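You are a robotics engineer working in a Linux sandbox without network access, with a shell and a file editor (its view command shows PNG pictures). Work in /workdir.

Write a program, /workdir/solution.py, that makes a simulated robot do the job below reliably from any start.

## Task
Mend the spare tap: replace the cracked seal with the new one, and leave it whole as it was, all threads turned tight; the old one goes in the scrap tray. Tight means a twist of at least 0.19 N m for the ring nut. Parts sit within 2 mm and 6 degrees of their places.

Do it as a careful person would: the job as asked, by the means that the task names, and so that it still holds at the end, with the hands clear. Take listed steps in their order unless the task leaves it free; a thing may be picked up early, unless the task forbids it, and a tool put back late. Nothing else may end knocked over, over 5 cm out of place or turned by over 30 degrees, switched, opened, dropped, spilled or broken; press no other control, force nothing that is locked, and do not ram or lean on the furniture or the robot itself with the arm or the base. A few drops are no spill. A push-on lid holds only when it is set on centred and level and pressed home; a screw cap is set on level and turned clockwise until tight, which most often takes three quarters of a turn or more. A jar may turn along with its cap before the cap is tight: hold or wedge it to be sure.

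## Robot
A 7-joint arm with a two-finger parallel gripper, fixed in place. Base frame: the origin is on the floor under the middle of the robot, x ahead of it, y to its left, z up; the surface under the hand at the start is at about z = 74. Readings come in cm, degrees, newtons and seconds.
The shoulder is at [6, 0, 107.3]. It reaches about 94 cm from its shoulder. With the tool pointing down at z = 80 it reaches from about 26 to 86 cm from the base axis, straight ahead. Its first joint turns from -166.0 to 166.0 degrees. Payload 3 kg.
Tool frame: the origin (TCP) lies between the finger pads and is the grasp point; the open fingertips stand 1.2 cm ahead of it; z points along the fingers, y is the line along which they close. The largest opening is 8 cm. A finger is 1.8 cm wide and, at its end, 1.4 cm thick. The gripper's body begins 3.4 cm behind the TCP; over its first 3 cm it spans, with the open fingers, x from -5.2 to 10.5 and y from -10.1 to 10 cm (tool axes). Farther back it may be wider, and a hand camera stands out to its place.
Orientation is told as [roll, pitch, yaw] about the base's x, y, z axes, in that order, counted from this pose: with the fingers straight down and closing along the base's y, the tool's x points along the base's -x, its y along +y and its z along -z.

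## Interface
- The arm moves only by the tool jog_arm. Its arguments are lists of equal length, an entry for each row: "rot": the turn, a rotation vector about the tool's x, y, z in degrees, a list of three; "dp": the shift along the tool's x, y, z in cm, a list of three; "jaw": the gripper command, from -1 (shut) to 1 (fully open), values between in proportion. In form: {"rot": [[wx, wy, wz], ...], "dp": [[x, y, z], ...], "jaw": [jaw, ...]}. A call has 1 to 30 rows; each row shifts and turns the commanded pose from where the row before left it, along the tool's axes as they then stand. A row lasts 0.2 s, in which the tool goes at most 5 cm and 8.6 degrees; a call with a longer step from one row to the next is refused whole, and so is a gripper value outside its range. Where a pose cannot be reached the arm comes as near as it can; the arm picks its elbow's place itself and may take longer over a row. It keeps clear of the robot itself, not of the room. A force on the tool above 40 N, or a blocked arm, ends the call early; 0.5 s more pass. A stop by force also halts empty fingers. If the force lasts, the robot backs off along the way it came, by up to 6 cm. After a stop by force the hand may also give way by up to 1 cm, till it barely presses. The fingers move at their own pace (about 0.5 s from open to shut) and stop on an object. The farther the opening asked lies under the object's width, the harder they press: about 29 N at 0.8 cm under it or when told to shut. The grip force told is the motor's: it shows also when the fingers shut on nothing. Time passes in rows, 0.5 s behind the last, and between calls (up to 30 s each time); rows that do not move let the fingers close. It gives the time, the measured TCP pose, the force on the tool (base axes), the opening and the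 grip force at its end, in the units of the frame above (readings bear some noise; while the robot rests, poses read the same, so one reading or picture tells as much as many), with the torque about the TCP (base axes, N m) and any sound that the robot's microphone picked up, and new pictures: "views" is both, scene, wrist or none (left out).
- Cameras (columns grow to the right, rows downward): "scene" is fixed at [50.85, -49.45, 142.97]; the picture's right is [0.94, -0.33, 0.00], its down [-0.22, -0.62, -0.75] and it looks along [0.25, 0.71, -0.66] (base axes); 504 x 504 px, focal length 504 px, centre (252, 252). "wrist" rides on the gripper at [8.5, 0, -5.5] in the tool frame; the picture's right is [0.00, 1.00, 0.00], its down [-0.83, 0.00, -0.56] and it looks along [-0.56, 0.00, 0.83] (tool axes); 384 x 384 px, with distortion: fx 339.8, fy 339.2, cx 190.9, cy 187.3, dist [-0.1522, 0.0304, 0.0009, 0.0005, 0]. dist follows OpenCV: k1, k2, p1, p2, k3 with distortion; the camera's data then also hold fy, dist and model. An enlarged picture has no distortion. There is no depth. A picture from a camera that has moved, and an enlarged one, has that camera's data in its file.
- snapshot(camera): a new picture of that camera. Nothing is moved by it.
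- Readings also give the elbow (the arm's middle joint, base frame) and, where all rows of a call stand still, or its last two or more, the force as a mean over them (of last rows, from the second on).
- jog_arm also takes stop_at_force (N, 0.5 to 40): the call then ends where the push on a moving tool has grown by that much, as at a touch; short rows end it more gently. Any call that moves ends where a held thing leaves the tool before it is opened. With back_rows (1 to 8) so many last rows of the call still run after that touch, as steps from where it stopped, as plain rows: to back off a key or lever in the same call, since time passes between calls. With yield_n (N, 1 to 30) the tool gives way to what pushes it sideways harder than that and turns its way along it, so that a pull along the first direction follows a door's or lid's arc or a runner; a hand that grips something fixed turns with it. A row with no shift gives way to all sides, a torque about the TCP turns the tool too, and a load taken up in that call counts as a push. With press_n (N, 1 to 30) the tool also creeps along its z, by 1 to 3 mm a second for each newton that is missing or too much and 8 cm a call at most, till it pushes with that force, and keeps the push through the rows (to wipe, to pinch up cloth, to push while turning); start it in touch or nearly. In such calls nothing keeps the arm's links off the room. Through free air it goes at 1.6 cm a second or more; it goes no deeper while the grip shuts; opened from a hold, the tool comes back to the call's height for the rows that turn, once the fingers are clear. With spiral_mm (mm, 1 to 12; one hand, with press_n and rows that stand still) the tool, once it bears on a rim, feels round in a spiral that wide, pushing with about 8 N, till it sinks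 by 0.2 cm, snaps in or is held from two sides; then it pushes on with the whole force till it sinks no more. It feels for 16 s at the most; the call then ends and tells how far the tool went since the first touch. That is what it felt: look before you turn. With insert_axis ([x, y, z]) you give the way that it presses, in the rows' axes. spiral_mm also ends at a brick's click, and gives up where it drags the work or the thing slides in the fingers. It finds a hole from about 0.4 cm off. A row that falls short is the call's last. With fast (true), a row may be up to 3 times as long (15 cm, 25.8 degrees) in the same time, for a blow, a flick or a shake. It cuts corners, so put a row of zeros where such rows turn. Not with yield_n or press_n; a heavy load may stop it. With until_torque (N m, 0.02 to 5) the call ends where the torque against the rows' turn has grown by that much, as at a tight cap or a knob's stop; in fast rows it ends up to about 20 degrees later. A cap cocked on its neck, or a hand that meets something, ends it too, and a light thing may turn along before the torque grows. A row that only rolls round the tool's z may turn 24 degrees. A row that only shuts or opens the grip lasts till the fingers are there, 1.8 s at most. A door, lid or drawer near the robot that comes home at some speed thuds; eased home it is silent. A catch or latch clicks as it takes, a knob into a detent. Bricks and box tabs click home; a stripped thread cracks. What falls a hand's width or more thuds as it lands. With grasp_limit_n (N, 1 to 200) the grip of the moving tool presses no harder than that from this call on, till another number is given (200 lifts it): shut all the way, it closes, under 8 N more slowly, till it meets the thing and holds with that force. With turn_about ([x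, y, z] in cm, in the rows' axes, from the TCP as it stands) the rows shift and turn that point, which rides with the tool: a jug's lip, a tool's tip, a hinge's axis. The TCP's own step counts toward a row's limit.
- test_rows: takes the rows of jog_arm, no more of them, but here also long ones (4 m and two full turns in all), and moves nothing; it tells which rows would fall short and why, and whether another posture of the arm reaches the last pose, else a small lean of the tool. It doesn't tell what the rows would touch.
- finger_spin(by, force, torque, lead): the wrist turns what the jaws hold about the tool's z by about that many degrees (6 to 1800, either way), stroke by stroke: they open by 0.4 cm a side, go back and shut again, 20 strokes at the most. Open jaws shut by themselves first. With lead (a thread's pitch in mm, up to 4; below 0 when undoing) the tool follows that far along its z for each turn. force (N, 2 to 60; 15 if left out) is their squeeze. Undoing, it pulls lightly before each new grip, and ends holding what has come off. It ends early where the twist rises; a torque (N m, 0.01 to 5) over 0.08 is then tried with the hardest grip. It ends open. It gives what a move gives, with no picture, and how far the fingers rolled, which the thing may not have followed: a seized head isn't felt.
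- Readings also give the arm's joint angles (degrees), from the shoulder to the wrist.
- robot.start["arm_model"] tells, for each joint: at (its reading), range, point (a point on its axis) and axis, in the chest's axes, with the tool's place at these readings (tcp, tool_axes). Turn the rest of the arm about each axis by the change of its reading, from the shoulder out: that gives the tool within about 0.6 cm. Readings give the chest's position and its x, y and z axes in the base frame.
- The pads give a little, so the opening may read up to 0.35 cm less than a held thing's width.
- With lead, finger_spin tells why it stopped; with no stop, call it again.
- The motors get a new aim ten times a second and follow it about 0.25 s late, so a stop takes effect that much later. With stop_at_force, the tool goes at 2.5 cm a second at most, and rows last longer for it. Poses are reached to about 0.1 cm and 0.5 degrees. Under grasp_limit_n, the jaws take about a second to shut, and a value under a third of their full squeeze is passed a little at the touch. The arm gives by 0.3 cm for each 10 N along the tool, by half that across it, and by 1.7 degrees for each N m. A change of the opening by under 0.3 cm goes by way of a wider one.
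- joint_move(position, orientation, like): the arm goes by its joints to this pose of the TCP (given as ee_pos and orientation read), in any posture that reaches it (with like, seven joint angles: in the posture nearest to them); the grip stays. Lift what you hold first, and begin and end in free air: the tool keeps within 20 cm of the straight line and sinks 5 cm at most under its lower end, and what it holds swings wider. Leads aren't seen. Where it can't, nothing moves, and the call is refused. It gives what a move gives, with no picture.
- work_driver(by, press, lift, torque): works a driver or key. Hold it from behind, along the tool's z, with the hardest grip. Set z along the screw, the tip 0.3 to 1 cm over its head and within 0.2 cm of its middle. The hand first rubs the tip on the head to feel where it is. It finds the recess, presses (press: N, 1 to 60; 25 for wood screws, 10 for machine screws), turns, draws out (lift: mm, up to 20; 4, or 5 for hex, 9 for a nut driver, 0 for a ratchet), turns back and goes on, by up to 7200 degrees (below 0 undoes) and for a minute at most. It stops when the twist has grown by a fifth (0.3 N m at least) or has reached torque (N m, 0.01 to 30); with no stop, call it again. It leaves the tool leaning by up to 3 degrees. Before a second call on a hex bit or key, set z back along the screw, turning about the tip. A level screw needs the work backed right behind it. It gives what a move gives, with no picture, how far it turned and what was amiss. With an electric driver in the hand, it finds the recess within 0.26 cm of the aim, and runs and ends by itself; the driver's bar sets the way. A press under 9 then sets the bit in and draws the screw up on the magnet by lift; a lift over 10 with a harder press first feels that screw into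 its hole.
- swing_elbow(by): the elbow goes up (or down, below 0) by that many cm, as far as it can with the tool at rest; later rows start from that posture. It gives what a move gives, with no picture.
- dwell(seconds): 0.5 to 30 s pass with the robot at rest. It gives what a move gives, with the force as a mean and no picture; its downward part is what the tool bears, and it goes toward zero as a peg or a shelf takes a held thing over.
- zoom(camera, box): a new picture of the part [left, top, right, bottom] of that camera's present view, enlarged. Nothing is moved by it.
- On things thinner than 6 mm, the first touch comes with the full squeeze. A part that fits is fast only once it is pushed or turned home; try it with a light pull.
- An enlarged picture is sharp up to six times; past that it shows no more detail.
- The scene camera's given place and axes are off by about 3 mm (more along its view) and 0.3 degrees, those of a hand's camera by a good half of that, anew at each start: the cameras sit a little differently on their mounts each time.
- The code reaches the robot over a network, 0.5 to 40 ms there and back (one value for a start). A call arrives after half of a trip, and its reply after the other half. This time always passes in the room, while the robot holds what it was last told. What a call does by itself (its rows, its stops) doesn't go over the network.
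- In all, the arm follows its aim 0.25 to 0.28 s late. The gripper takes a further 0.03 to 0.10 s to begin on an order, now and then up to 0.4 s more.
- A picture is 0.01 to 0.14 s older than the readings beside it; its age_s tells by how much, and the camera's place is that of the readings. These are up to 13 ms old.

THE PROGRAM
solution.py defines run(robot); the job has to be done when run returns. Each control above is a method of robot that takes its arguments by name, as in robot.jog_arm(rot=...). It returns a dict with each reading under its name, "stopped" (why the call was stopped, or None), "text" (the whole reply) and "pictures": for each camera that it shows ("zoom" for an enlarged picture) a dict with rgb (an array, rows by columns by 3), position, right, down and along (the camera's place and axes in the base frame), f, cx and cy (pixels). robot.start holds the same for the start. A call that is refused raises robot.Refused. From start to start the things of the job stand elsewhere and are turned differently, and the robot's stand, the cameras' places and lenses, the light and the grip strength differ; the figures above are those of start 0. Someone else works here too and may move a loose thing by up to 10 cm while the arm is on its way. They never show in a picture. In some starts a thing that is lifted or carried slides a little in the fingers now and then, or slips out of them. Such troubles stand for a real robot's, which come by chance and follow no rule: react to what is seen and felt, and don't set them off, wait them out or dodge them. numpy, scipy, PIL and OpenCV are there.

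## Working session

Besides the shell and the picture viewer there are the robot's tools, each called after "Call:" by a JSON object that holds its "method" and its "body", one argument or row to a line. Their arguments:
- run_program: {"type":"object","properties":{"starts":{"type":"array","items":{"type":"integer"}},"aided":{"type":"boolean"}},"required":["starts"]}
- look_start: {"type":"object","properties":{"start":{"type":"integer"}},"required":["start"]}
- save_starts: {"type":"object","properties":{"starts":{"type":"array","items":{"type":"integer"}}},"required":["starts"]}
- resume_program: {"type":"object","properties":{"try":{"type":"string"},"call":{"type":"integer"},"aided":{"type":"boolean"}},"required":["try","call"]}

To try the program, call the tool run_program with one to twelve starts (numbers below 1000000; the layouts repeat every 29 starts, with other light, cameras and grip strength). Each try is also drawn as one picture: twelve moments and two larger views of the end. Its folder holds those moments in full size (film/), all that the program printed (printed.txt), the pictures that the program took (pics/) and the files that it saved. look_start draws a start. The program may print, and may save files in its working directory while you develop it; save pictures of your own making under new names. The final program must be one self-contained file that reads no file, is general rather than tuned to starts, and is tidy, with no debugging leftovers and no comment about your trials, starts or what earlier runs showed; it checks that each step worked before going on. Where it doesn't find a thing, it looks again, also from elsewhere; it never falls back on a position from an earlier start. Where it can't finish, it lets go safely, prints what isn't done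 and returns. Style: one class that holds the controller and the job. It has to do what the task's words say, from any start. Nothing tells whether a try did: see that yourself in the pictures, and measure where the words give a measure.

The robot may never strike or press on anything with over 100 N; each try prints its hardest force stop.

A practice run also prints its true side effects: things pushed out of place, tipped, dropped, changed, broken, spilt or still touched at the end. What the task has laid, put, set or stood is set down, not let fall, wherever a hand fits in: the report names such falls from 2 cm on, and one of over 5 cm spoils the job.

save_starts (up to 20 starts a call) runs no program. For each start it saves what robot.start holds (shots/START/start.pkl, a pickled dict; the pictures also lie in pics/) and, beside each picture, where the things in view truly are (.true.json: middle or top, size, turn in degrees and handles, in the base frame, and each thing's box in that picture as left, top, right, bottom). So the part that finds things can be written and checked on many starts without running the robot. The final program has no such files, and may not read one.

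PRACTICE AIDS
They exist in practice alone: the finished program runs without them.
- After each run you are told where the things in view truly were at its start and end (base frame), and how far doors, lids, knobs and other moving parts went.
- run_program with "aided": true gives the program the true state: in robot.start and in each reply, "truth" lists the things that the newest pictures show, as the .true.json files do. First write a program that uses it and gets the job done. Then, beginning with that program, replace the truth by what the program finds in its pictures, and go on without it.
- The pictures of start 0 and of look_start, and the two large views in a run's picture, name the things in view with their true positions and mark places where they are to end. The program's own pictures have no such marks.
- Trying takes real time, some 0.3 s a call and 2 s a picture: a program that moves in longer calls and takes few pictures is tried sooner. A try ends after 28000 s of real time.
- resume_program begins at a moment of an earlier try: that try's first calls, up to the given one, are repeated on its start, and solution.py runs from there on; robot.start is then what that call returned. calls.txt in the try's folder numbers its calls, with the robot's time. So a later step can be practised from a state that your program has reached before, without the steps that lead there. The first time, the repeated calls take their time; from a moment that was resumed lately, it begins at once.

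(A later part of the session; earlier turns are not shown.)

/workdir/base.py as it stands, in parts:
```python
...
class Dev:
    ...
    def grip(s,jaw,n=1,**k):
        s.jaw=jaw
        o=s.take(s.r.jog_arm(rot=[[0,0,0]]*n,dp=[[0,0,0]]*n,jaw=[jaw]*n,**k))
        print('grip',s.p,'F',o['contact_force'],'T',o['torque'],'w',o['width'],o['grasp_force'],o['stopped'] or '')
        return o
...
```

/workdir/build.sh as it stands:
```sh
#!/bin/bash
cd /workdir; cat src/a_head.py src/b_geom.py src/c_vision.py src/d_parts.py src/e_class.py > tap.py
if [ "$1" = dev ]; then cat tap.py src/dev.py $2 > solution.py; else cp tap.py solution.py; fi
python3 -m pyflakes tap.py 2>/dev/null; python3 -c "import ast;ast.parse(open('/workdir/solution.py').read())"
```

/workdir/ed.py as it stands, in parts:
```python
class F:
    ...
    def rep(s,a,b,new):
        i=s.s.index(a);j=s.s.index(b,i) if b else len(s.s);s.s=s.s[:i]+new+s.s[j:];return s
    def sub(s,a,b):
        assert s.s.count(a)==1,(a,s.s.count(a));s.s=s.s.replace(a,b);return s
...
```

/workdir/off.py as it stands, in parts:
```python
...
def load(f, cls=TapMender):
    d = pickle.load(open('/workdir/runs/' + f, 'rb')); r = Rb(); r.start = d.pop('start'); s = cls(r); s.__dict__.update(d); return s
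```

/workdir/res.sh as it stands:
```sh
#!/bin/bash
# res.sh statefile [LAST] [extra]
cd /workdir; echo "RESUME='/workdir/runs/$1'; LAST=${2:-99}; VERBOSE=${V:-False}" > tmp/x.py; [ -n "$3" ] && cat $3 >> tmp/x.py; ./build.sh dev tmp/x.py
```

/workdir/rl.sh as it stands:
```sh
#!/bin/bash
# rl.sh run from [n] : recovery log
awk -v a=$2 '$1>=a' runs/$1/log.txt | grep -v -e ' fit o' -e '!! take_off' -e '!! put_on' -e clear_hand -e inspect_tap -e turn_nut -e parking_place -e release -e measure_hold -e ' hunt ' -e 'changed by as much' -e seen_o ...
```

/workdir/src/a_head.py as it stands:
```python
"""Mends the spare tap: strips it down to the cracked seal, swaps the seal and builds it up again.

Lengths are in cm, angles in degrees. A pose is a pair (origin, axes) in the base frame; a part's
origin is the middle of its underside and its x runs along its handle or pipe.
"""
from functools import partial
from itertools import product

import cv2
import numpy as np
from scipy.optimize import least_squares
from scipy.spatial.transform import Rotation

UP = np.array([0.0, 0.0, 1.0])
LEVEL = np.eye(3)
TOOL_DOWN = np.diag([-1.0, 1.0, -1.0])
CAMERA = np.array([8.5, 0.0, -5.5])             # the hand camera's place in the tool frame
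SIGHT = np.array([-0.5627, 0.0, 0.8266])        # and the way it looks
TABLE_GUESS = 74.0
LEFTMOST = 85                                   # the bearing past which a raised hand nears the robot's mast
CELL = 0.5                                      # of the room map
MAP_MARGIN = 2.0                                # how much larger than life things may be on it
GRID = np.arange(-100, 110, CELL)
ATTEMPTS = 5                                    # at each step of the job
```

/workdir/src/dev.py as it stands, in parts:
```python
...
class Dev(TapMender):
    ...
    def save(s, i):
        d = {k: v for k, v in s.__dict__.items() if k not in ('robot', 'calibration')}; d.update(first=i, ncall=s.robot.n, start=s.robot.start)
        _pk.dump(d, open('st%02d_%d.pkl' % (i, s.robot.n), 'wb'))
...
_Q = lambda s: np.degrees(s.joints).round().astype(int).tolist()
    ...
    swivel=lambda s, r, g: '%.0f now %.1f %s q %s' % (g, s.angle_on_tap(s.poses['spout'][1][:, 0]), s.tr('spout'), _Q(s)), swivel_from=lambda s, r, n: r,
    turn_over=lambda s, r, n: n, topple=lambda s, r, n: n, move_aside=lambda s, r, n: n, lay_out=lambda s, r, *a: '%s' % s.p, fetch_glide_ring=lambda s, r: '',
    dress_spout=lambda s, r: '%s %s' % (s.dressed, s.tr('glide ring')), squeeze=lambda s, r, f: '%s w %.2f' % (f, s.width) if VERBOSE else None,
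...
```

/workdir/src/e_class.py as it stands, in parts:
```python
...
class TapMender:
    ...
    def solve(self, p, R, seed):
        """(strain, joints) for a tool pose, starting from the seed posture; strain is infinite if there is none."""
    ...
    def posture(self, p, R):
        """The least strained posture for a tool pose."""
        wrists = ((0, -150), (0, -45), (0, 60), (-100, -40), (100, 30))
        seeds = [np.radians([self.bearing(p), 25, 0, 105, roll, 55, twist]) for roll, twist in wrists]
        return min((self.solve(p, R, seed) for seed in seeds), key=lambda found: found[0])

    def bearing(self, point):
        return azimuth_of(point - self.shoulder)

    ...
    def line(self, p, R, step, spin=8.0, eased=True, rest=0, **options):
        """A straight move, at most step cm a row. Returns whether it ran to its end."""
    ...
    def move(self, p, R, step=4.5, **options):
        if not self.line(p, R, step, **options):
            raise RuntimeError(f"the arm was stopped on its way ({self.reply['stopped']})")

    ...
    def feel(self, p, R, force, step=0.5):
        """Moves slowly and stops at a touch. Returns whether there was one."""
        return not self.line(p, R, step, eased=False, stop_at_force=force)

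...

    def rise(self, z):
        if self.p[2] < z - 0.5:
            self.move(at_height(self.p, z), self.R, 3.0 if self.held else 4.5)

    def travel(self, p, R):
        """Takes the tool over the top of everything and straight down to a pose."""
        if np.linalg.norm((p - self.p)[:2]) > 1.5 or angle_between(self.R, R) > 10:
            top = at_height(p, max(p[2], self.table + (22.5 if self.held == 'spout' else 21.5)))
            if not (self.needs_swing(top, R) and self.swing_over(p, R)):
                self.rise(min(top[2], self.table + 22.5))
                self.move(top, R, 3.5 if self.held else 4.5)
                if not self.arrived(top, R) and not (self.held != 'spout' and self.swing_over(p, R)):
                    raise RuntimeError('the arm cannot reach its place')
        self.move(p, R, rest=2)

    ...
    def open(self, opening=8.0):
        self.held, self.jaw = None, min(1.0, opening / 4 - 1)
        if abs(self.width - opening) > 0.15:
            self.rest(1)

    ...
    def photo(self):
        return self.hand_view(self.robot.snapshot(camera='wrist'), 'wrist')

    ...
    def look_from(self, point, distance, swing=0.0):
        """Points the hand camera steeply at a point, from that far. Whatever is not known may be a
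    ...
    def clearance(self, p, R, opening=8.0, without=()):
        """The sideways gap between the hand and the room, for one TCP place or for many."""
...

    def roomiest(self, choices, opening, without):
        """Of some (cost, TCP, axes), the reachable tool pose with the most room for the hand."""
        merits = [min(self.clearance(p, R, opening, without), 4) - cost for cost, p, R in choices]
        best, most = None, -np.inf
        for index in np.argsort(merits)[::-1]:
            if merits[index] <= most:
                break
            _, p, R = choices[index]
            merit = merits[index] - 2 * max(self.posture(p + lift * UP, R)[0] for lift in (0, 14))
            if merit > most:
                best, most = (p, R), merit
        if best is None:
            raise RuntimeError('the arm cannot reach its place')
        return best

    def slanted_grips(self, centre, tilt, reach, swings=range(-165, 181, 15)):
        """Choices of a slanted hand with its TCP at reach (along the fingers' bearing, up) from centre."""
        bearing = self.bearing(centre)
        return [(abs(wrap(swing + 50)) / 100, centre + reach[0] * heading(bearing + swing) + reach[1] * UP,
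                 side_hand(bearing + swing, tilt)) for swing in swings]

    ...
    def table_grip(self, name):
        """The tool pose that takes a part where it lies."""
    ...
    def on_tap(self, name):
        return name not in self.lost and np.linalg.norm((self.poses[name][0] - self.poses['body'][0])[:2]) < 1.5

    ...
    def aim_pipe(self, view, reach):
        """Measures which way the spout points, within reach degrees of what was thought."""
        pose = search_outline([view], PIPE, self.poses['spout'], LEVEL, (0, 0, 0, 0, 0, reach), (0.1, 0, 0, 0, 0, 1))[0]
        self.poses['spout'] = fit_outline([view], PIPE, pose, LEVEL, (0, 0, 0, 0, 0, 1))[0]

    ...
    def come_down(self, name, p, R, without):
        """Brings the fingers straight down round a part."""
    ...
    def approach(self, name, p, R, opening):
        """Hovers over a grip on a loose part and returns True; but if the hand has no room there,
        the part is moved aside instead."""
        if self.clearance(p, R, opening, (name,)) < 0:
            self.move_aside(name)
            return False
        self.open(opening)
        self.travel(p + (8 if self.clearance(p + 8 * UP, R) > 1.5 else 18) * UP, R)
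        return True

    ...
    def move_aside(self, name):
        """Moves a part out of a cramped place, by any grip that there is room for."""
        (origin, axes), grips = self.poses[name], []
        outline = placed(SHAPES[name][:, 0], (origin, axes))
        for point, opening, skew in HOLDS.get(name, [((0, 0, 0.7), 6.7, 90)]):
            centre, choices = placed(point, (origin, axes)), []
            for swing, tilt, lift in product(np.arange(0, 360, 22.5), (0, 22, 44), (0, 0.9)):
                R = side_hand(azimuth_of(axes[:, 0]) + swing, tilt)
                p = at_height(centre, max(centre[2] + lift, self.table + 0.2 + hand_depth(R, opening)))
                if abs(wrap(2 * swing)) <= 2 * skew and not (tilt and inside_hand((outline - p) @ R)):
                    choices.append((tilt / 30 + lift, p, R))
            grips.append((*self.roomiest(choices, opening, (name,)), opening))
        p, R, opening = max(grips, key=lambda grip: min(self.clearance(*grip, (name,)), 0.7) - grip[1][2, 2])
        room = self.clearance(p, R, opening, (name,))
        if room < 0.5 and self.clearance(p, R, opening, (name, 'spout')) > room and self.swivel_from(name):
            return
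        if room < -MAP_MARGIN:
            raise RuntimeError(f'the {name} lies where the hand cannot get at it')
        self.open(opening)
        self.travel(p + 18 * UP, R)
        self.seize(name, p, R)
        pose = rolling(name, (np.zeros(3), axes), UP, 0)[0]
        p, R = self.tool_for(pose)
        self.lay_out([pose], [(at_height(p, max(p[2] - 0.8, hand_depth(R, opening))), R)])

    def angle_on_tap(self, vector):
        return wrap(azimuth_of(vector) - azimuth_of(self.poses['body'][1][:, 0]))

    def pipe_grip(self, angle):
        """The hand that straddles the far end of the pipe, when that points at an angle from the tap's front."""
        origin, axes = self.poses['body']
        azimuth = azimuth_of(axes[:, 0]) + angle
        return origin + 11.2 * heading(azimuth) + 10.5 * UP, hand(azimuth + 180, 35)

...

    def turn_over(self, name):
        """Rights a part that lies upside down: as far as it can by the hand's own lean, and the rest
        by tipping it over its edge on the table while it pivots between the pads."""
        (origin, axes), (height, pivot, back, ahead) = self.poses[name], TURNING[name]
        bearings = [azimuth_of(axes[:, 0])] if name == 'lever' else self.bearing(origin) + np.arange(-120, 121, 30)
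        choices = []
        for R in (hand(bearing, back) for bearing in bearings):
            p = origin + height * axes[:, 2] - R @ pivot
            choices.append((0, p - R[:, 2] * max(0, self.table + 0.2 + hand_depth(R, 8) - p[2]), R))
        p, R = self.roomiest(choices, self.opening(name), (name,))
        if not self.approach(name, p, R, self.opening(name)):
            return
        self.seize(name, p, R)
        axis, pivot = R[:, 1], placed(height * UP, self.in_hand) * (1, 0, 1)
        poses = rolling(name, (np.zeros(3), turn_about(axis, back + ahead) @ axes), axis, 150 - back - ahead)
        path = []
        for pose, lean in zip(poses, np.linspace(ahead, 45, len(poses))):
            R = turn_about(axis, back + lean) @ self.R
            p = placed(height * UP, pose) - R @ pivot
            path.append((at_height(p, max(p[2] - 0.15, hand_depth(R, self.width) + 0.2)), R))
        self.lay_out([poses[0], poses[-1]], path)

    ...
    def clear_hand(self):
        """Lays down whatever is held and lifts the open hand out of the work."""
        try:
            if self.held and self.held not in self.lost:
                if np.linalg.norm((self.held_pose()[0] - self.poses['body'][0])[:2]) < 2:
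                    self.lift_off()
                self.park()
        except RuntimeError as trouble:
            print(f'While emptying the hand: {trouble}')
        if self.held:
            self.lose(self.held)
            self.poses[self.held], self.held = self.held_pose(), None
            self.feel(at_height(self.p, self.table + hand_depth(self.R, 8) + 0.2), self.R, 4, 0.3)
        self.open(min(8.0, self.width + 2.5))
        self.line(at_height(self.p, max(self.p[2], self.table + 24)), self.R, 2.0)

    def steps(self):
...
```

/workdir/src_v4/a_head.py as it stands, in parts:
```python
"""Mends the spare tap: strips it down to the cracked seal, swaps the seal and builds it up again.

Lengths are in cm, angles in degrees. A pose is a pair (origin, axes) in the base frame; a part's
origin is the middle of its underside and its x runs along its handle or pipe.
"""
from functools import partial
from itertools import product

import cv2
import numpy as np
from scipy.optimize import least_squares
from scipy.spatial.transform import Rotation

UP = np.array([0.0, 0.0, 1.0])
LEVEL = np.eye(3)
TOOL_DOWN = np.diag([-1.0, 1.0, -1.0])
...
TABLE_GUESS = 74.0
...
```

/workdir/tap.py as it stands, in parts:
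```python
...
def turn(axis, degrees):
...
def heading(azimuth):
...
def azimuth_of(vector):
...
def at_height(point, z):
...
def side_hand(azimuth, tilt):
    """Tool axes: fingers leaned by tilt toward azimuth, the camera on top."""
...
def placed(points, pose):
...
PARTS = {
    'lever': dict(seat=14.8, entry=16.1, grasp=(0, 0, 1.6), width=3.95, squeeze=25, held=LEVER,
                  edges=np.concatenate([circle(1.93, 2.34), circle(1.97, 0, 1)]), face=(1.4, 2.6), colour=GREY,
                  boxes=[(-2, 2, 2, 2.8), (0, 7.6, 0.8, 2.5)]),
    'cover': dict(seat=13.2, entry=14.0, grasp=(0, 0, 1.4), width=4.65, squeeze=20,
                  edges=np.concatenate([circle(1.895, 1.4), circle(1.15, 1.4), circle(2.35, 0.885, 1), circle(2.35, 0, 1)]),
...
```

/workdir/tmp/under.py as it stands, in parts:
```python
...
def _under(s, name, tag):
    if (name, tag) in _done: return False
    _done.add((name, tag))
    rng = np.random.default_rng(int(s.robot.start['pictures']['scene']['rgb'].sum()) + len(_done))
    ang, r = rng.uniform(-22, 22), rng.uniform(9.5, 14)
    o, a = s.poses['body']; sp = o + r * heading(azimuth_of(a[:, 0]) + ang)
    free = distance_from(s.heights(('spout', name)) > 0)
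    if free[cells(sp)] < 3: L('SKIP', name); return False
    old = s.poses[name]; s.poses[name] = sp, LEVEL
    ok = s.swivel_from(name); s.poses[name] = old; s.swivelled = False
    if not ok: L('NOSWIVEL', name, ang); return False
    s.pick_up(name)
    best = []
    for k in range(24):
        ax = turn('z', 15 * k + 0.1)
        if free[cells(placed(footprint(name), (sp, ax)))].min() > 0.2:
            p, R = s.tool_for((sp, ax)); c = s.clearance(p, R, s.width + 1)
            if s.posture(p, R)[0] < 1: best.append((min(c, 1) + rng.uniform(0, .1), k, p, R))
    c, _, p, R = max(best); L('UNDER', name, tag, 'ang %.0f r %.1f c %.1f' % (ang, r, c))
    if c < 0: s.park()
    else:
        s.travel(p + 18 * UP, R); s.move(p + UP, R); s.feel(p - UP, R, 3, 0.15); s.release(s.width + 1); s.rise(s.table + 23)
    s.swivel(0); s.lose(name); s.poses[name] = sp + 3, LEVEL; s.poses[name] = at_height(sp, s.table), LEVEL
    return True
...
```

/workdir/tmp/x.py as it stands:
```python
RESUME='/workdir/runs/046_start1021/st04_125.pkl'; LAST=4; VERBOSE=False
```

```bash
cd /workdir && cat runs/*/printed.txt | grep -o -e 'shut to [0-9.]* cm instead of on the .*' -e 'on its way down to the .*' | sed 's/.* the //' | sort | uniq -c; PYTHONPATH=.:$PYTHONPATH python3 - <<'E'
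from ed import F
f=F('e_class.py')
f.rep("    def rise(self, z):","    def travel(",'''    def rise(self, z):
        """Lifts the tool straight up. With a joint at its end a call gains only a little, so it is repeated."""
        before = -np.inf
        while before + 0.2 < self.p[2] < z - 0.5:
            before = self.p[2]
            self.move(at_height(self.p, z), self.R, 3.0 if self.held else 4.5)
        if self.p[2] < min(z - 1, self.table + 20):
            raise RuntimeError('the arm cannot rise')

''')
f.sub('''    def bearing(self, point):
''','''    def strain_along(self, path):
        """The greatest strain on a path of tool poses that is followed without a change of posture."""
        strain, joints = self.posture(*path[0])
        for p, R in path[1:]:
            if strain < np.inf:
                here, joints = self.solve(p, R, joints)
                strain = max(strain, here)
        return strain

    def strain_at(self, p, R):
        """The strain of coming down to a tool pose from over the top of everything."""
        return max(self.posture(place, R)[0] for place in (p, at_height(p, self.table + 20)))

    def bearing(self, point):
''')
f.rep("    def roomiest(self","    def slanted_grips(",'''    def roomiest(self, choices, opening, without):
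        """Of some (cost, TCP, axes), the tool pose with the most room for the hand; a reachable one if there is any."""
        merits = [min(self.clearance(p, R, opening, without), 4) - cost for cost, p, R in choices]
        best, most = choices[np.argmax(merits)][1:], -np.inf
        for index in np.argsort(merits)[::-1]:
            if merits[index] <= most:
                break
            _, p, R = choices[index]
            merit = merits[index] - 2 * self.strain_at(p, R)
            if merit > most:
                best, most = (p, R), merit
        return best

''')
f.sub('''        """Hovers over a grip on a loose part and returns True; but if the hand has no room there,
        the part is moved aside instead."""
        if self.clearance(p, R, opening, (name,)) < 0:
''','''        """Hovers over a grip on a loose part and returns True; but if the hand has no room there or
        cannot reach it, the part is moved aside instead."""
        if self.clearance(p, R, opening, (name,)) < 0 or self.strain_at(p, R) == np.inf:
''')
f.sub('''        """Moves a part out of a cramped place, by any grip that there is room for."""''','''        """Moves a part out of a cramped or remote place, by any grip that there is room for."""''')
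f.sub('''        p, R, opening = max(grips, key=''','''        grips = [grip for grip in grips if self.strain_at(*grip[:2]) < np.inf]
        if not grips:
            raise RuntimeError(f'the {name} lies out of reach')
        p, R, opening = max(grips, key=''')
f.rep("    def pipe_grip(self","    def turn_over(",'''    def pipe_path(self, start, goal):
        """The least strain, and the tool poses, with which the hand straddles the far end of the pipe and
        swings it from one angle from the tap's front to another."""
        origin, axes = self.poses['body']
        azimuths = azimuth_of(axes[:, 0]) + np.linspace(start, goal, 2 + int(abs(goal - start) / 12))
        paths = [[(origin + 11.2 * heading(azimuth) + 10.5 * UP, attitude(azimuth + 180, 30)) for azimuth in azimuths]
                 for attitude in (hand, side_hand)]
        return min(((self.strain_along(path), path) for path in paths), key=lambda found: found[0])

    def swivel(self, goal):
        """Swings the spout on the tap to an angle from its front, with the pipe loosely between the fingers."""
        tap, origin = self.poses['body'][0], self.poses['spout'][0]
        for _ in range(5):
            self.look_from(placed((7, 0, 4), self.poses['spout']), 28)
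            self.aim_pipe(self.photo(), 60)
            start = self.angle_on_tap(self.poses['spout'][1][:, 0])
            if abs(goal - start) < (10 if goal else 2.5):
                return
            (p, R), *onward = self.pipe_path(start, goal + np.sign(goal - start))[1]
            self.open(self.opening('spout'))
            self.travel(at_height(p, self.table + 22), R)
            self.come_down('spout', p, R, ('body',))
            self.open(PARTS['spout']['width'] + 0.4)
            for p, R in onward:
                if self.feel(p, R, 5) or np.linalg.norm(self.p - p) > 0.4:
                    break
            self.poses['spout'] = origin, turn('z', azimuth_of(self.p - tap))
            self.open(self.opening('spout'))
        raise RuntimeError('the spout does not swivel')

    def swivel_from(self, name):
        """Swings the spout away from over a fallen part. Returns whether it could."""
        if name == 'spout' or not self.on_tap('spout'):
            return False
        now = self.angle_on_tap(self.poses['spout'][1][:, 0])
        part = self.angle_on_tap(self.poses[name][0] - self.poses['body'][0])
        for goal in sorted(part + np.array([-90, 90, -65, 65]), key=lambda goal: abs(goal) - 2 * abs(goal - part)):
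            if abs(goal) < 120 and abs(goal - part) > abs(now - part) + 20:
                strain, path = self.pipe_path(now, goal)
                if strain < 1.5 and all(self.clearance(p, R, without=('body',)) > 0 for p, R in path):
                    self.swivelled = True
                    self.swivel(goal)
                    return True
        return False

''')
f.sub('''        self.line(at_height(self.p, max(self.p[2], self.table + 24)), self.R, 2.0)
''','''        with suppress(RuntimeError):
            self.rise(self.table + 24)
''')
f.save()
F('a_head.py').sub("from functools","from contextlib import suppress\nfrom functools").save()
F('dev.py').sub("    turn_over=lambda","    rise=lambda s, r, z: 'SHORT %.1f of %.1f q %s' % (s.p[2], z, _Q(s)) if s.p[2] < z - 0.5 else None,\n    turn_over=lambda").save()
E
./build.sh; python3 - <<'E'
from off import *
import time
for f in ('048_start1010/st02_*','048_start1018/st02_*','048_start1014/st02_*','048_start1021/st02_*'):
    import glob; s=load(glob.glob('runs/'+f)[0][5:]); t=time.time()
    print(f,[(a,b,round(s.pipe_path(a,b)[0],2)) for a,b in ((0,90),(90,0),(0,-90),(-90,0))],time.time()-t)
s=load(sorted(glob.glob('runs/048_start1014/st04_*'))[-1][5:])
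for x in (65.3,68,71,74):
    s.poses['nut']=np.array([x,54.3+(x-65.3)*.9,74.]),LEVEL
    t=time.time();p,R=s.table_grip('nut');print(x,np.linalg.norm(p[:2]-(6,0)),s.strain_at(p,R),[round(s.strain_at(p,side_hand(s.bearing(p),t)),2) for t in (22,44)],time.time()-t)
E
```

```text
      7 cover
      1 cover 121.3
     14 lever
     10 new seal
      1 new seal 191.7
     10 nut
      3 spout
048_start1010/st02_* [(0, 90, np.float64(0.07)), (90, 0, np.float64(0.07)), (0, -90, inf), (-90, 0, inf)] 1.8364040851593018
048_start1018/st02_* [(0, 90, np.float64(0.04)), (90, 0, np.float64(0.04)), (0, -90, np.float64(0.99)), (-90, 0, np.float64(0.48))] 2.221308946609497
048_start1014/st02_* [(0, 90, np.float64(0.36)), (90, 0, inf), (0, -90, inf), (-90, 0, inf)] 2.198521852493286
048_start1021/st02_* [(0, 90, np.float64(0.17)), (90, 0, np.float64(0.16)), (0, -90, inf), (-90, 0, inf)] 2.069807529449463
65.3 80.40509934077564 inf [np.float64(0.13), np.float64(0.13)] 6.969178676605225
68 84.03744939013797 inf [np.float64(0.23), np.float64(0.16)] 7.310425281524658
71 88.07340631541396 inf [inf, np.float64(0.44)] 7.803080797195435
74 92.10937465860898 inf [inf, inf] 8.5913827419281
```

```bash
cd /workdir && PYTHONPATH=.:$PYTHONPATH python3 - <<'E'
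from ed import F
f=F('e_class.py')
f.rep("    def strain_along(self","    def strain_at(",'''    def strain_along(self, path):
        """The mean strain on a path of tool poses followed without a change of posture; 10 where it cannot be."""
        strain, joints = self.posture(*path[0])
        strains = [strain]
        for p, R in path[1:]:
            if strain < np.inf:
                strain, joints = self.solve(p, R, joints)
            strains.append(strain)
        return np.mean(np.minimum(strains, 10))

''')
f.sub("if strain < 1.5 and all(","if strain < 1 and all(").save()
E
sed -i 's/s.swivel(0); s.lose(name); s.poses\[name\] = sp + 3, LEVEL; /s.swivel(0); s.swivelled = False; s.lose(name); /; s/; s.swivelled = False$//' tmp/under.py; grep -n swivel tmp/under.py; ls runs/048_start1014/st04*; f=$(ls runs/048_start1014/st04* | sort -t_ -k3 -n | tail -1); ./res.sh 048_start1014/st04_213.pkl 5
```

```text
11:    ok = s.swivel_from(name); s.poses[name] = old
24:    s.swivel(0); s.swivelled = False; s.lose(name); s.poses[name] = at_height(sp, s.table), LEVEL
runs/048_start1014/st04_192.pkl
runs/048_start1014/st04_214.pkl
runs/048_start1014/st04_219.pkl
runs/048_start1014/st04_223.pkl
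runs/048_start1014/st04_227.pkl
runs/048_start1014/st04_79.pkl
```

```bash
cd /workdir && echo "def PATCH(s): s.swivelled = False" > tmp/p.py && ./res.sh 048_start1014/st04_214.pkl 5 tmp/p.py
```

```text
(no output)
```

Call:
{"method": "resume_program", "body": {
  "try": "048_start1014",
  "call": 214,
  "aided": true
}}

```text
start 1014: the program ran to its end; ended at 519 s after 67 calls; force stops 0; side effects: none; picture: runs/050_start1014/film.png
truly, at the start (base frame, cm): tap body middle [23.5, 66.7, 82.2], turned -64.0 degrees; new seal middle [46.0, 72.1, 74.5], turned -27.0 degrees; tap spout middle [18.0, 64.0, 82.7], turned -64.0 degrees; glide ring middle [23.5, 66.7, 85.0], turned -64.0 degrees; cover ring middle [23.5, 66.7, 87.9], turned -64.0 degrees; tap lever middle [21.0, 65.5, 90.0], turned -64.0 degrees; ring nut middle [23.5, 66.7, 86.4], turned -64.0 degrees; cracked seal middle [23.5, 66.7, 79.0], turned -64.0 degrees; scrap top [42.2, 56.0, 74.4], turned -64.0 degrees
truly, at the end (base frame, cm): tap body middle [23.5, 66.7, 82.2], turned -64.0 degrees; new seal middle [46.0, 72.1, 74.5], turned -27.0 degrees; tap spout middle [9.7, 80.8, 77.2], turned -71.0 degrees; glide ring middle [15.6, 82.7, 79.5], turned -71.0 degrees; cover ring middle [37.5, 40.8, 74.7], turned -84.0 degrees; tap lever middle [26.9, 51.4, 75.4], turned -104.0 degrees; ring nut middle [55.5, 56.7, 74.8], turned -177.0 degrees; cracked seal middle [23.5, 66.8, 79.0], turned -76.0 degrees; scrap top [42.2, 56.0, 74.4], turned -64.0 degrees
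The tap is whole again with its new seal, and the old seal lies in the tray.
```

```bash
cd /workdir && ./rl.sh $(ls runs | tail -1) 0 30; ./build.sh dev tmp/under.py
```

```text
 411.6 seize nut w 4.65 tcp [65.29 54.3 75.63] F [0.6, 0.6, -0.5] q [46, 72, 0, 52, -27, 50, -96] 
 432.6 lay_out [54.06 56.44 79.34] 
 432.6 move_aside nut 
 440.1 new_things v1 [[55.8, 56.5, 74.0], [61.2, 31.8, 74.0], [83.2, 36.0, 74.0]] 
 448.0 match nut [2, 3] 0.64/0 0.33/180 0.20/90 o002
 448.0 examine nut [55.75 56.5 73.97] True [55.76 56.75 73.97] az 0.0 lean 0 TRUE [55.8, 56.7, 74.8] yaw -157.0 tilt 0 [74.0, 75.7] 
 457.2 confirm nut True [55.76 56.74 73.97] az 0.0 TRUE [55.8, 56.7, 74.8] yaw -157.0 tilt 0 [74.0, 75.7] 
 479.0 confirm nut True [55.44 56.75 73.97] az 28.9 TRUE [55.5, 56.7, 74.8] yaw -177.0 tilt 0 [74.0, 75.7] 
 479.0 take_off nut ===== 
 516.1 confirm spout True [15.51 82.78 73.97] az -162.9 TRUE [9.7, 80.8, 77.2] yaw -71.0 tilt 0 [74.0, 80.4] 
 516.1 take_off spout ===== 
```

Call:
{"method": "run_program", "body": {
  "starts": [1021,1018,1010,1014,1015,1023],
  "aided": true
}}

```text
start 1021: the program ran to its end; ended at 1363 s after 831 calls; force stops 0; side effects: none; picture: runs/051_start1021/film.png
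truly, at the start (base frame, cm): tap body middle [76.6, 3.7, 82.2], turned -122.0 degrees; new seal middle [57.7, 11.7, 74.5], turned 100.0 degrees; tap spout middle [71.4, 7.0, 82.7], turned -122.0 degrees; glide ring middle [76.6, 3.7, 85.0], turned -122.0 degrees; cover ring middle [76.6, 3.7, 87.9], turned -122.0 degrees; tap lever middle [74.3, 5.2, 90.0], turned -122.0 degrees; ring nut middle [76.6, 3.7, 86.4], turned -122.0 degrees; cracked seal middle [76.6, 3.7, 79.0], turned -122.0 degrees; scrap top [71.2, -21.3, 74.4], turned -69.0 degrees; pump collar middle [56.0, -42.0, 75.4], turned -90.0 degrees; soap bottle middle [65.0, -39.0, 79.4], turned -90.0 degrees; pump head middle [56.1, -51.5, 75.1], turned -90.0 degrees
truly, at the end (base frame, cm): tap body middle [76.6, 3.7, 82.2], turned -122.0 degrees; new seal middle [76.6, 3.7, 79.0], turned 93.0 degrees; tap spout middle [71.3, 6.9, 82.7], turned -122.0 degrees; glide ring middle [76.6, 3.7, 85.0], turned -122.0 degrees; cover ring middle [76.6, 3.6, 87.9], turned -75.0 degrees; tap lever middle [74.3, 5.2, 90.0], turned -122.0 degrees; ring nut middle [76.6, 3.7, 86.4], turned 174.0 degrees; cracked seal middle [71.2, -20.3, 74.9], turned -114.0 degrees; scrap top [71.2, -21.3, 74.4], turned -69.0 degrees; leaflet middle [99.9, -3.6, 87.3], turned -95.0 degrees; scrap tray middle [71.2, -21.3, 75.2], turned -69.0 degrees
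Trying to put back the nut: the nut left the fingers
The tap is whole again with its new seal, and the old seal lies in the tray.

start 1018: the program ran to its end; ended at 970 s after 643 calls; force stops 0; side effects: none; picture: runs/051_start1018/film.png
truly, at the start (base frame, cm): tap body middle [64.4, 17.5, 82.2], turned -24.0 degrees; new seal middle [45.5, -3.1, 74.5], turned 83.0 degrees; tap spout middle [61.9, 11.9, 82.7], turned -24.0 degrees; glide ring middle [64.4, 17.5, 85.0], turned -24.0 degrees; cover ring middle [64.4, 17.5, 87.9], turned -24.0 degrees; tap lever middle [63.3, 15.0, 90.0], turned -24.0 degrees; ring nut middle [64.4, 17.5, 86.4], turned -24.0 degrees; cracked seal middle [64.4, 17.5, 79.0], turned -24.0 degrees; scrap top [67.4, -0.6, 74.4], turned -167.0 degrees; scrap tray middle [67.4, -0.6, 75.2], turned -167.0 degrees
truly, at the end (base frame, cm): tap body middle [64.4, 17.5, 82.2], turned -24.0 degrees; new seal middle [64.4, 17.5, 79.0], turned 122.0 degrees; tap spout middle [61.7, 11.9, 82.7], turned -26.0 degrees; glide ring middle [64.4, 17.6, 85.0], turned -26.0 degrees; cover ring middle [64.4, 17.5, 87.9], turned -25.0 degrees; tap lever middle [63.2, 15.0, 90.0], turned -24.0 degrees; ring nut middle [64.4, 17.5, 86.4], turned -132.0 degrees; cracked seal middle [66.8, -0.2, 74.9], turned 3.0 degrees; scrap top [67.5, -0.6, 74.4], turned -167.0 degrees; leaflet middle [88.5, 15.0, 87.3], turned -96.0 degrees; scrap tray middle [67.5, -0.6, 75.2], turned -167.0 degrees
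Trying to put back the cover: the arm cannot rise
Trying to put back the cover: the arm cannot rise
The tap is whole again with its new seal, and the old seal lies in the tray.

start 1010: the program ran to its end; ended at 1160 s after 708 calls; force stops 0; side effects: none; picture: runs/051_start1010/film.png
truly, at the start (base frame, cm): tap body middle [63.4, 22.2, 82.2], turned -174.0 degrees; new seal middle [59.0, -11.7, 74.5], turned -4.0 degrees; tap spout middle [62.7, 28.4, 82.7], turned -174.0 degrees; glide ring middle [63.4, 22.3, 85.0], turned -174.0 degrees; cover ring middle [63.4, 22.2, 87.9], turned -174.0 degrees; tap lever middle [63.1, 25.0, 90.0], turned -174.0 degrees; ring nut middle [63.4, 22.2, 86.4], turned -174.0 degrees; cracked seal middle [63.4, 22.2, 79.0], turned -174.0 degrees; scrap top [70.2, 0.1, 74.4], turned -97.0 degrees
truly, at the end (base frame, cm): tap body middle [63.4, 22.2, 82.2], turned -174.0 degrees; new seal middle [63.4, 22.2, 79.0], turned 137.0 degrees; tap spout middle [62.8, 28.3, 82.7], turned -176.0 degrees; glide ring middle [63.3, 22.2, 85.0], turned -175.0 degrees; cover ring middle [63.4, 35.2, 74.7], turned 4.0 degrees; tap lever middle [51.1, 13.0, 75.4], turned -174.0 degrees; ring nut middle [63.4, 22.2, 86.4], turned 160.0 degrees; cracked seal middle [69.4, 0.9, 74.9], turned -169.0 degrees; scrap top [70.2, 0.1, 74.4], turned -97.0 degrees; scrap tray middle [70.2, 0.1, 75.2], turned -97.0 degrees
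Trying to put back the nut: the fingers shut to 0.0 cm instead of on the nut
Trying to put back the cover: the hand met something on its way down to the cover
Trying to put back the cover: the hand met something on its way down to the cover
Trying to put back the cover: the hand met something on its way down to the cover
Trying to put back the cover: the hand met something on its way down to the cover
Trying to put back the cover: the hand met something on its way down to the cover
Not done: put back the cover; put back the lever

start 1014: the program ran to its end; ended at 1293 s after 776 calls; force stops 0; side effects: none; picture: runs/051_start1014/film.png
truly, at the start (base frame, cm): tap body middle [23.5, 66.7, 82.2], turned -64.0 degrees; new seal middle [46.0, 72.1, 74.5], turned -27.0 degrees; tap spout middle [18.0, 64.0, 82.7], turned -64.0 degrees; glide ring middle [23.5, 66.7, 85.0], turned -64.0 degrees; cover ring middle [23.5, 66.7, 87.9], turned -64.0 degrees; tap lever middle [21.0, 65.5, 90.0], turned -64.0 degrees; ring nut middle [23.5, 66.7, 86.4], turned -64.0 degrees; cracked seal middle [23.5, 66.7, 79.0], turned -64.0 degrees; scrap top [42.2, 56.0, 74.4], turned -64.0 degrees
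truly, at the end (base frame, cm): tap body middle [23.5, 66.7, 82.2], turned -64.0 degrees; new seal middle [23.5, 66.7, 79.0], turned -59.0 degrees; tap spout middle [17.9, 64.0, 82.7], turned -64.0 degrees; glide ring middle [23.5, 66.7, 85.0], turned -64.0 degrees; cover ring middle [23.6, 66.7, 87.9], turned -150.0 degrees; tap lever middle [21.0, 65.5, 90.0], turned -64.0 degrees; ring nut middle [23.5, 66.7, 86.4], turned -61.0 degrees; cracked seal middle [41.5, 55.7, 74.9], turned -69.0 degrees; scrap top [42.2, 56.0, 74.4], turned -64.0 degrees; scrap tray middle [42.2, 56.0, 75.2], turned -64.0 degrees; leaflet middle [55.4, 93.1, 87.3], turned -48.0 degrees
Trying to put back the cover: the hand met something on its way down to the cover
The tap is whole again with its new seal, and the old seal lies in the tray.

start 1015: the program ran to its end; ended at 1237 s after 779 calls; force stops 0; side effects: none; picture: runs/051_start1015/film.png
truly, at the start (base frame, cm): tap body middle [76.7, 27.7, 82.2], turned -39.0 degrees; new seal middle [69.3, -14.2, 74.5], turned -44.0 degrees; tap spout middle [72.8, 22.9, 82.7], turned -39.0 degrees; glide ring middle [76.6, 27.7, 85.0], turned -39.0 degrees; cover ring middle [76.7, 27.7, 87.9], turned -39.0 degrees; tap lever middle [74.9, 25.6, 90.0], turned -39.0 degrees; ring nut middle [76.7, 27.7, 86.4], turned -39.0 degrees; cracked seal middle [76.7, 27.7, 79.0], turned -39.0 degrees; scrap top [71.7, 8.6, 74.4], turned 107.0 degrees; soap bottle middle [65.0, -29.0, 79.4], turned -90.0 degrees; pump collar middle [56.0, -32.0, 75.4], turned -90.0 degrees
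truly, at the end (base frame, cm): tap body middle [76.7, 27.7, 82.2], turned -39.0 degrees; new seal middle [76.6, 27.7, 79.0], turned 0.0 degrees; tap spout middle [72.8, 22.8, 82.7], turned -39.0 degrees; glide ring middle [76.7, 27.6, 85.0], turned -39.0 degrees; cover ring middle [76.7, 27.7, 87.9], turned -45.0 degrees; tap lever middle [74.9, 25.6, 90.0], turned -39.0 degrees; ring nut middle [76.7, 27.7, 86.4], turned -74.0 degrees; cracked seal middle [71.4, 9.2, 74.9], turned -49.0 degrees; scrap top [71.8, 8.6, 74.4], turned 107.0 degrees; scrap tray middle [71.8, 8.6, 75.2], turned 107.0 degrees; leaflet middle [103.9, 10.1, 87.3], turned -93.0 degrees
The tap is whole again with its new seal, and the old seal lies in the tray.

start 1023: the program ran to its end; ended at 1781 s after 1094 calls; force stops 0; side effects: none; picture: runs/051_start1023/film.png
truly, at the start (base frame, cm): tap body middle [52.7, 45.8, 82.2], turned -101.0 degrees; new seal middle [41.5, 25.6, 74.5], turned 12.0 degrees; tap spout middle [46.7, 47.0, 82.7], turned -101.0 degrees; glide ring middle [52.7, 45.8, 85.0], turned -101.0 degrees; cover ring middle [52.7, 45.8, 87.9], turned -101.0 degrees; tap lever middle [50.0, 46.4, 90.0], turned -101.0 degrees; ring nut middle [52.7, 45.8, 86.4], turned -101.0 degrees; cracked seal middle [52.7, 45.8, 79.0], turned -101.0 degrees; scrap top [56.9, 18.1, 74.4], turned -93.0 degrees; soap bottle middle [45.0, -4.0, 79.4], turned -90.0 degrees; pump collar middle [36.0, -7.0, 75.4], turned -90.0 degrees; scrap tray middle [56.9, 18.1, 75.2], turned -93.0 degrees; pump spring middle [53.0, -10.3, 76.7], turned -90.0 degrees; sponge fin middle [52.2, -15.5, 79.9], turned -90.0 degrees; pump barrel middle [59.0, -15.5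, 81.4], turned -90.0 degrees; pump piston middle [59.0, -10.3, 77.5], turned -90.0 degrees
truly, at the end (base frame, cm): tap body middle [52.7, 45.8, 82.2], turned -101.0 degrees; new seal middle [52.7, 45.8, 79.0], turned 85.0 degrees; tap spout middle [46.6, 47.0, 82.7], turned -101.0 degrees; glide ring middle [52.7, 45.8, 85.0], turned -101.0 degrees; cover ring middle [52.8, 45.8, 87.9], turned 135.0 degrees; tap lever middle [50.0, 46.4, 90.0], turned -101.0 degrees; ring nut middle [52.7, 45.8, 86.4], turned -91.0 degrees; cracked seal middle [56.1, 18.4, 74.9], turned -85.0 degrees; leaflet middle [79.1, 44.1, 87.3], turned -105.0 degrees; scrap tray middle [56.9, 18.1, 75.2], turned -93.0 degrees
Trying to take off the nut: the fingers shut on nothing instead of on the nut
The tap is whole again with its new seal, and the old seal lies in the tray.
```

```bash
cd /workdir && for s in 1018 1010 1014 1023; do echo "== $s"; grep -e swivel -e UNDER -e SKIP -e NOSW -e '!!' -e STOP.*limit -e seize -e SHORT runs/051_start$s/log.txt | grep -v -e '!! take_off' -e '!! put_on' -e '!! move_aside' -e 'swivel_from True' | sed -E 's/  +/ /g; s/RuntimeError//; s/TRUE.*yaw/yaw/; s/tilt . \[[0-9., ]+\]//; s/F \[[^]]*\]//' | cut -c1-125; done
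```

```text
== 1018
 213.8 SKIP nut
 569.4 swivel -74 now -73.6 yaw -98.0  q [25, 7, -5, 114, 1, 74, 0] 
 582.5 UNDER cover B ang -9 r 10.6 c 1.1
 632.5 !! rise ('the arm cannot rise')
 632.5 !! swing_over ('the arm cannot rise')
 632.5 !! swivel ('the arm cannot rise')
 644.3 rise SHORT 97.8 of 99.0 q [-44, 25, 45, 110, -162, -33, 98] 
 699.4 swivel -74 now -72.4 yaw -97.0  q [23, 7, -3, 114, 0, 74, 0] 
 771.0 !! rise ('the arm cannot rise')
 771.0 !! swing_over ('the arm cannot rise')
 771.0 !! swivel ('the arm cannot rise')
 783.3 rise SHORT 97.8 of 99.0 q [-43, 26, 45, 110, -162, -33, 98] 
 796.0 swivel 0 now -1.8 yaw -25.0  q [16, 10, -5, 110, 1, 75, 0] 
 838.1 swivel -84 now -82.9 yaw -107.0  q [22, 8, -2, 113, 0, 74, 0] 
 889.2 swivel -2 now -2.5 yaw -25.0  q [10, 10, 1, 110, 0, 75, 0] 
 900.6 UNDER lever B ang -19 r 12.3 c -1.3
 918.5 swivel 0 now -1.6 yaw -25.0  q [8, 10, 4, 110, -1, 75, 0] 
== 1010
 271.7 swivel 93 now 92.5 yaw -81.0  q [24, 7, -2, 115, 0, 74, 0] 
 284.7 UNDER nut A ang 3 r 11.7 c 1.1
 346.3 swivel 0 now -0.3 yaw -173.0  q [27, 22, 1, 92, 0, 80, 0] 
 407.8 swivel 92 now 93.2 yaw -81.0  q [23, 7, -1, 114, 0, 74, 0] 
 475.7 swivel 0 now -1.2 yaw -174.0  q [28, 23, -1, 92, 0, 80, -1] 
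 727.5 swivel 91 now 91.8 yaw -84.0  q [24, 7, -2, 114, 0, 74, 0] 
 741.8 !! grasp ('the fingers shut to 0.0 cm instead of on the nut')
 918.4 swivel 0 now -0.9 yaw -174.0  q [27, 23, 0, 91, 0, 81, 0] 
 950.5 swivel 84 now 85.1 yaw -90.0  q [29, 8, -6, 113, 1, 74, -1] 
 963.7 UNDER cover B ang -6 r 13.1 c 1.1
1024.1 swivel 0 now -1.6 yaw -175.0  q [27, 23, 1, 91, 0, 81, 0] 
1057.1 !! seize ('the hand met something on its way down to the cover')
1081.5 !! seize ('the hand met something on its way down to the cover')
1107.4 !! seize ('the hand met something on its way down to the cover')
1133.0 !! seize ('the hand met something on its way down to the cover')
1157.5 !! seize ('the hand met something on its way down to the cover')
== 1014
 266.9 swivel -46 now -47.0 yaw -110.0  q [80, 37, 1, 70, -1, 89, 0] 
 291.8 seize nut w 4.62 tcp [ 5.45 74.69 75.61]  q [91, 60, 4, 75, -35, 46, -79] 
 347.4 UNDER nut A ang 19 r 13.7 c 1.1
 397.8 swivel 0 now 1.9 yaw -64.0  q [79, 24, 1, 90, 0, 81, 0] 
 449.5 swivel -46 now -46.4 yaw -109.0  q [79, 36, 3, 71, -2, 88, 1] 
 510.6 swivel 0 now -0.8 yaw -64.0  q [79, 24, 1, 89, -1, 81, 0] 
 864.2 swivel -47 now -49.4 yaw -112.0  q [80, 37, 1, 70, -1, 89, 0] 
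 878.0 UNDER cover B ang 18 r 10.4 c 1.0
 930.2 swivel 0 now -2.0 yaw -64.0  q [79, 24, 1, 90, 0, 81, 0] 
 961.8 !! seize ('the hand met something on its way down to the cover')
1010.3 swivel -48 now -48.5 yaw -112.0  q [80, 37, 2, 70, -1, 89, 1] 
1081.2 swivel 0 now -1.7 yaw -65.0  q [79, 25, 2, 89, 0, 82, 0] 
1107.5 swivel -46 now -46.5 yaw -110.0  q [80, 36, 1, 71, -1, 88, 0] 
1119.2 UNDER lever B ang 19 r 9.6 c 0.6
1166.5 swivel 0 now -1.7 yaw -64.0  q [79, 24, 2, 90, -1, 81, 0] 
1212.0 seize lever w 1.57 tcp [13.17 56.45 76. ]  q [82, 35, 3, 123, -115, 31, -31] 
== 1023
 265.8 swivel 70 now 69.1 yaw -32.0  q [40, 14, 4, 106, -1, 76, 1] 
 276.9 UNDER nut A ang -20 r 13.0 c 1.1
 365.9 swivel 0 now -1.4 yaw -102.0  q [50, 20, 0, 97, 0, 79, 0] [2.1s]
 475.5 swivel 76 now 74.1 yaw -26.0  q [40, 14, 2, 104, -1, 76, 0] 
 498.0 !! seize ('the fingers shut on nothing instead of on the nut')
 498.0 !! topple ('the fingers shut on nothing instead of on the nut')
 631.9 swivel 0 now -0.1 yaw -101.0  q [50, 20, 0, 96, 0, 79, 0] [2.4s]
 851.2 seize nut w 4.66 tcp [34.89 47.86 75.52]  q [64, 36, -2, 118, -38, 34, -49] 
1050.7 swivel 82 now 81.7 yaw -19.0  q [41, 15, 0, 104, 0, 76, 0] [1.5s]
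1065.9 UNDER cover B ang -8 r 9.6 c 1.1
1192.0 swivel 0 now -1.0 yaw -102.0  q [51, 19, -2, 97, 0, 79, 0] [3.8s]
1313.0 swivel 87 now 86.2 yaw -15.0  q [39, 15, 2, 103, 0, 77, 0] 
1330.3 seize cover w 4.51 tcp [43.35 48.92 76.29]  q [61, 41, -2, 111, -77, 41, -42] 
1467.1 swivel 0 now -0.7 yaw -102.0  q [50, 20, 0, 97, 0, 79, 0] [2.0s]
1510.0 swivel 93 now 96.1 yaw -9.0  q [17, 1, 23, 127, 0, 53, 0] 
1524.3 UNDER lever B ang 3 r 12.9 c 1.1
1610.9 swivel 0 now -0.7 yaw -101.0  q [48, 19, 2, 97, -1, 79, 1] [2.2s]
1679.8 swivel 93 now 95.0 yaw -10.0  q [33, 1, 7, 127, 0, 52, 0] 
1779.8 swivel 0 now -0.7 yaw -101.0  q [50, 20, 0, 97, 0, 79, 0] [2.1s]
```

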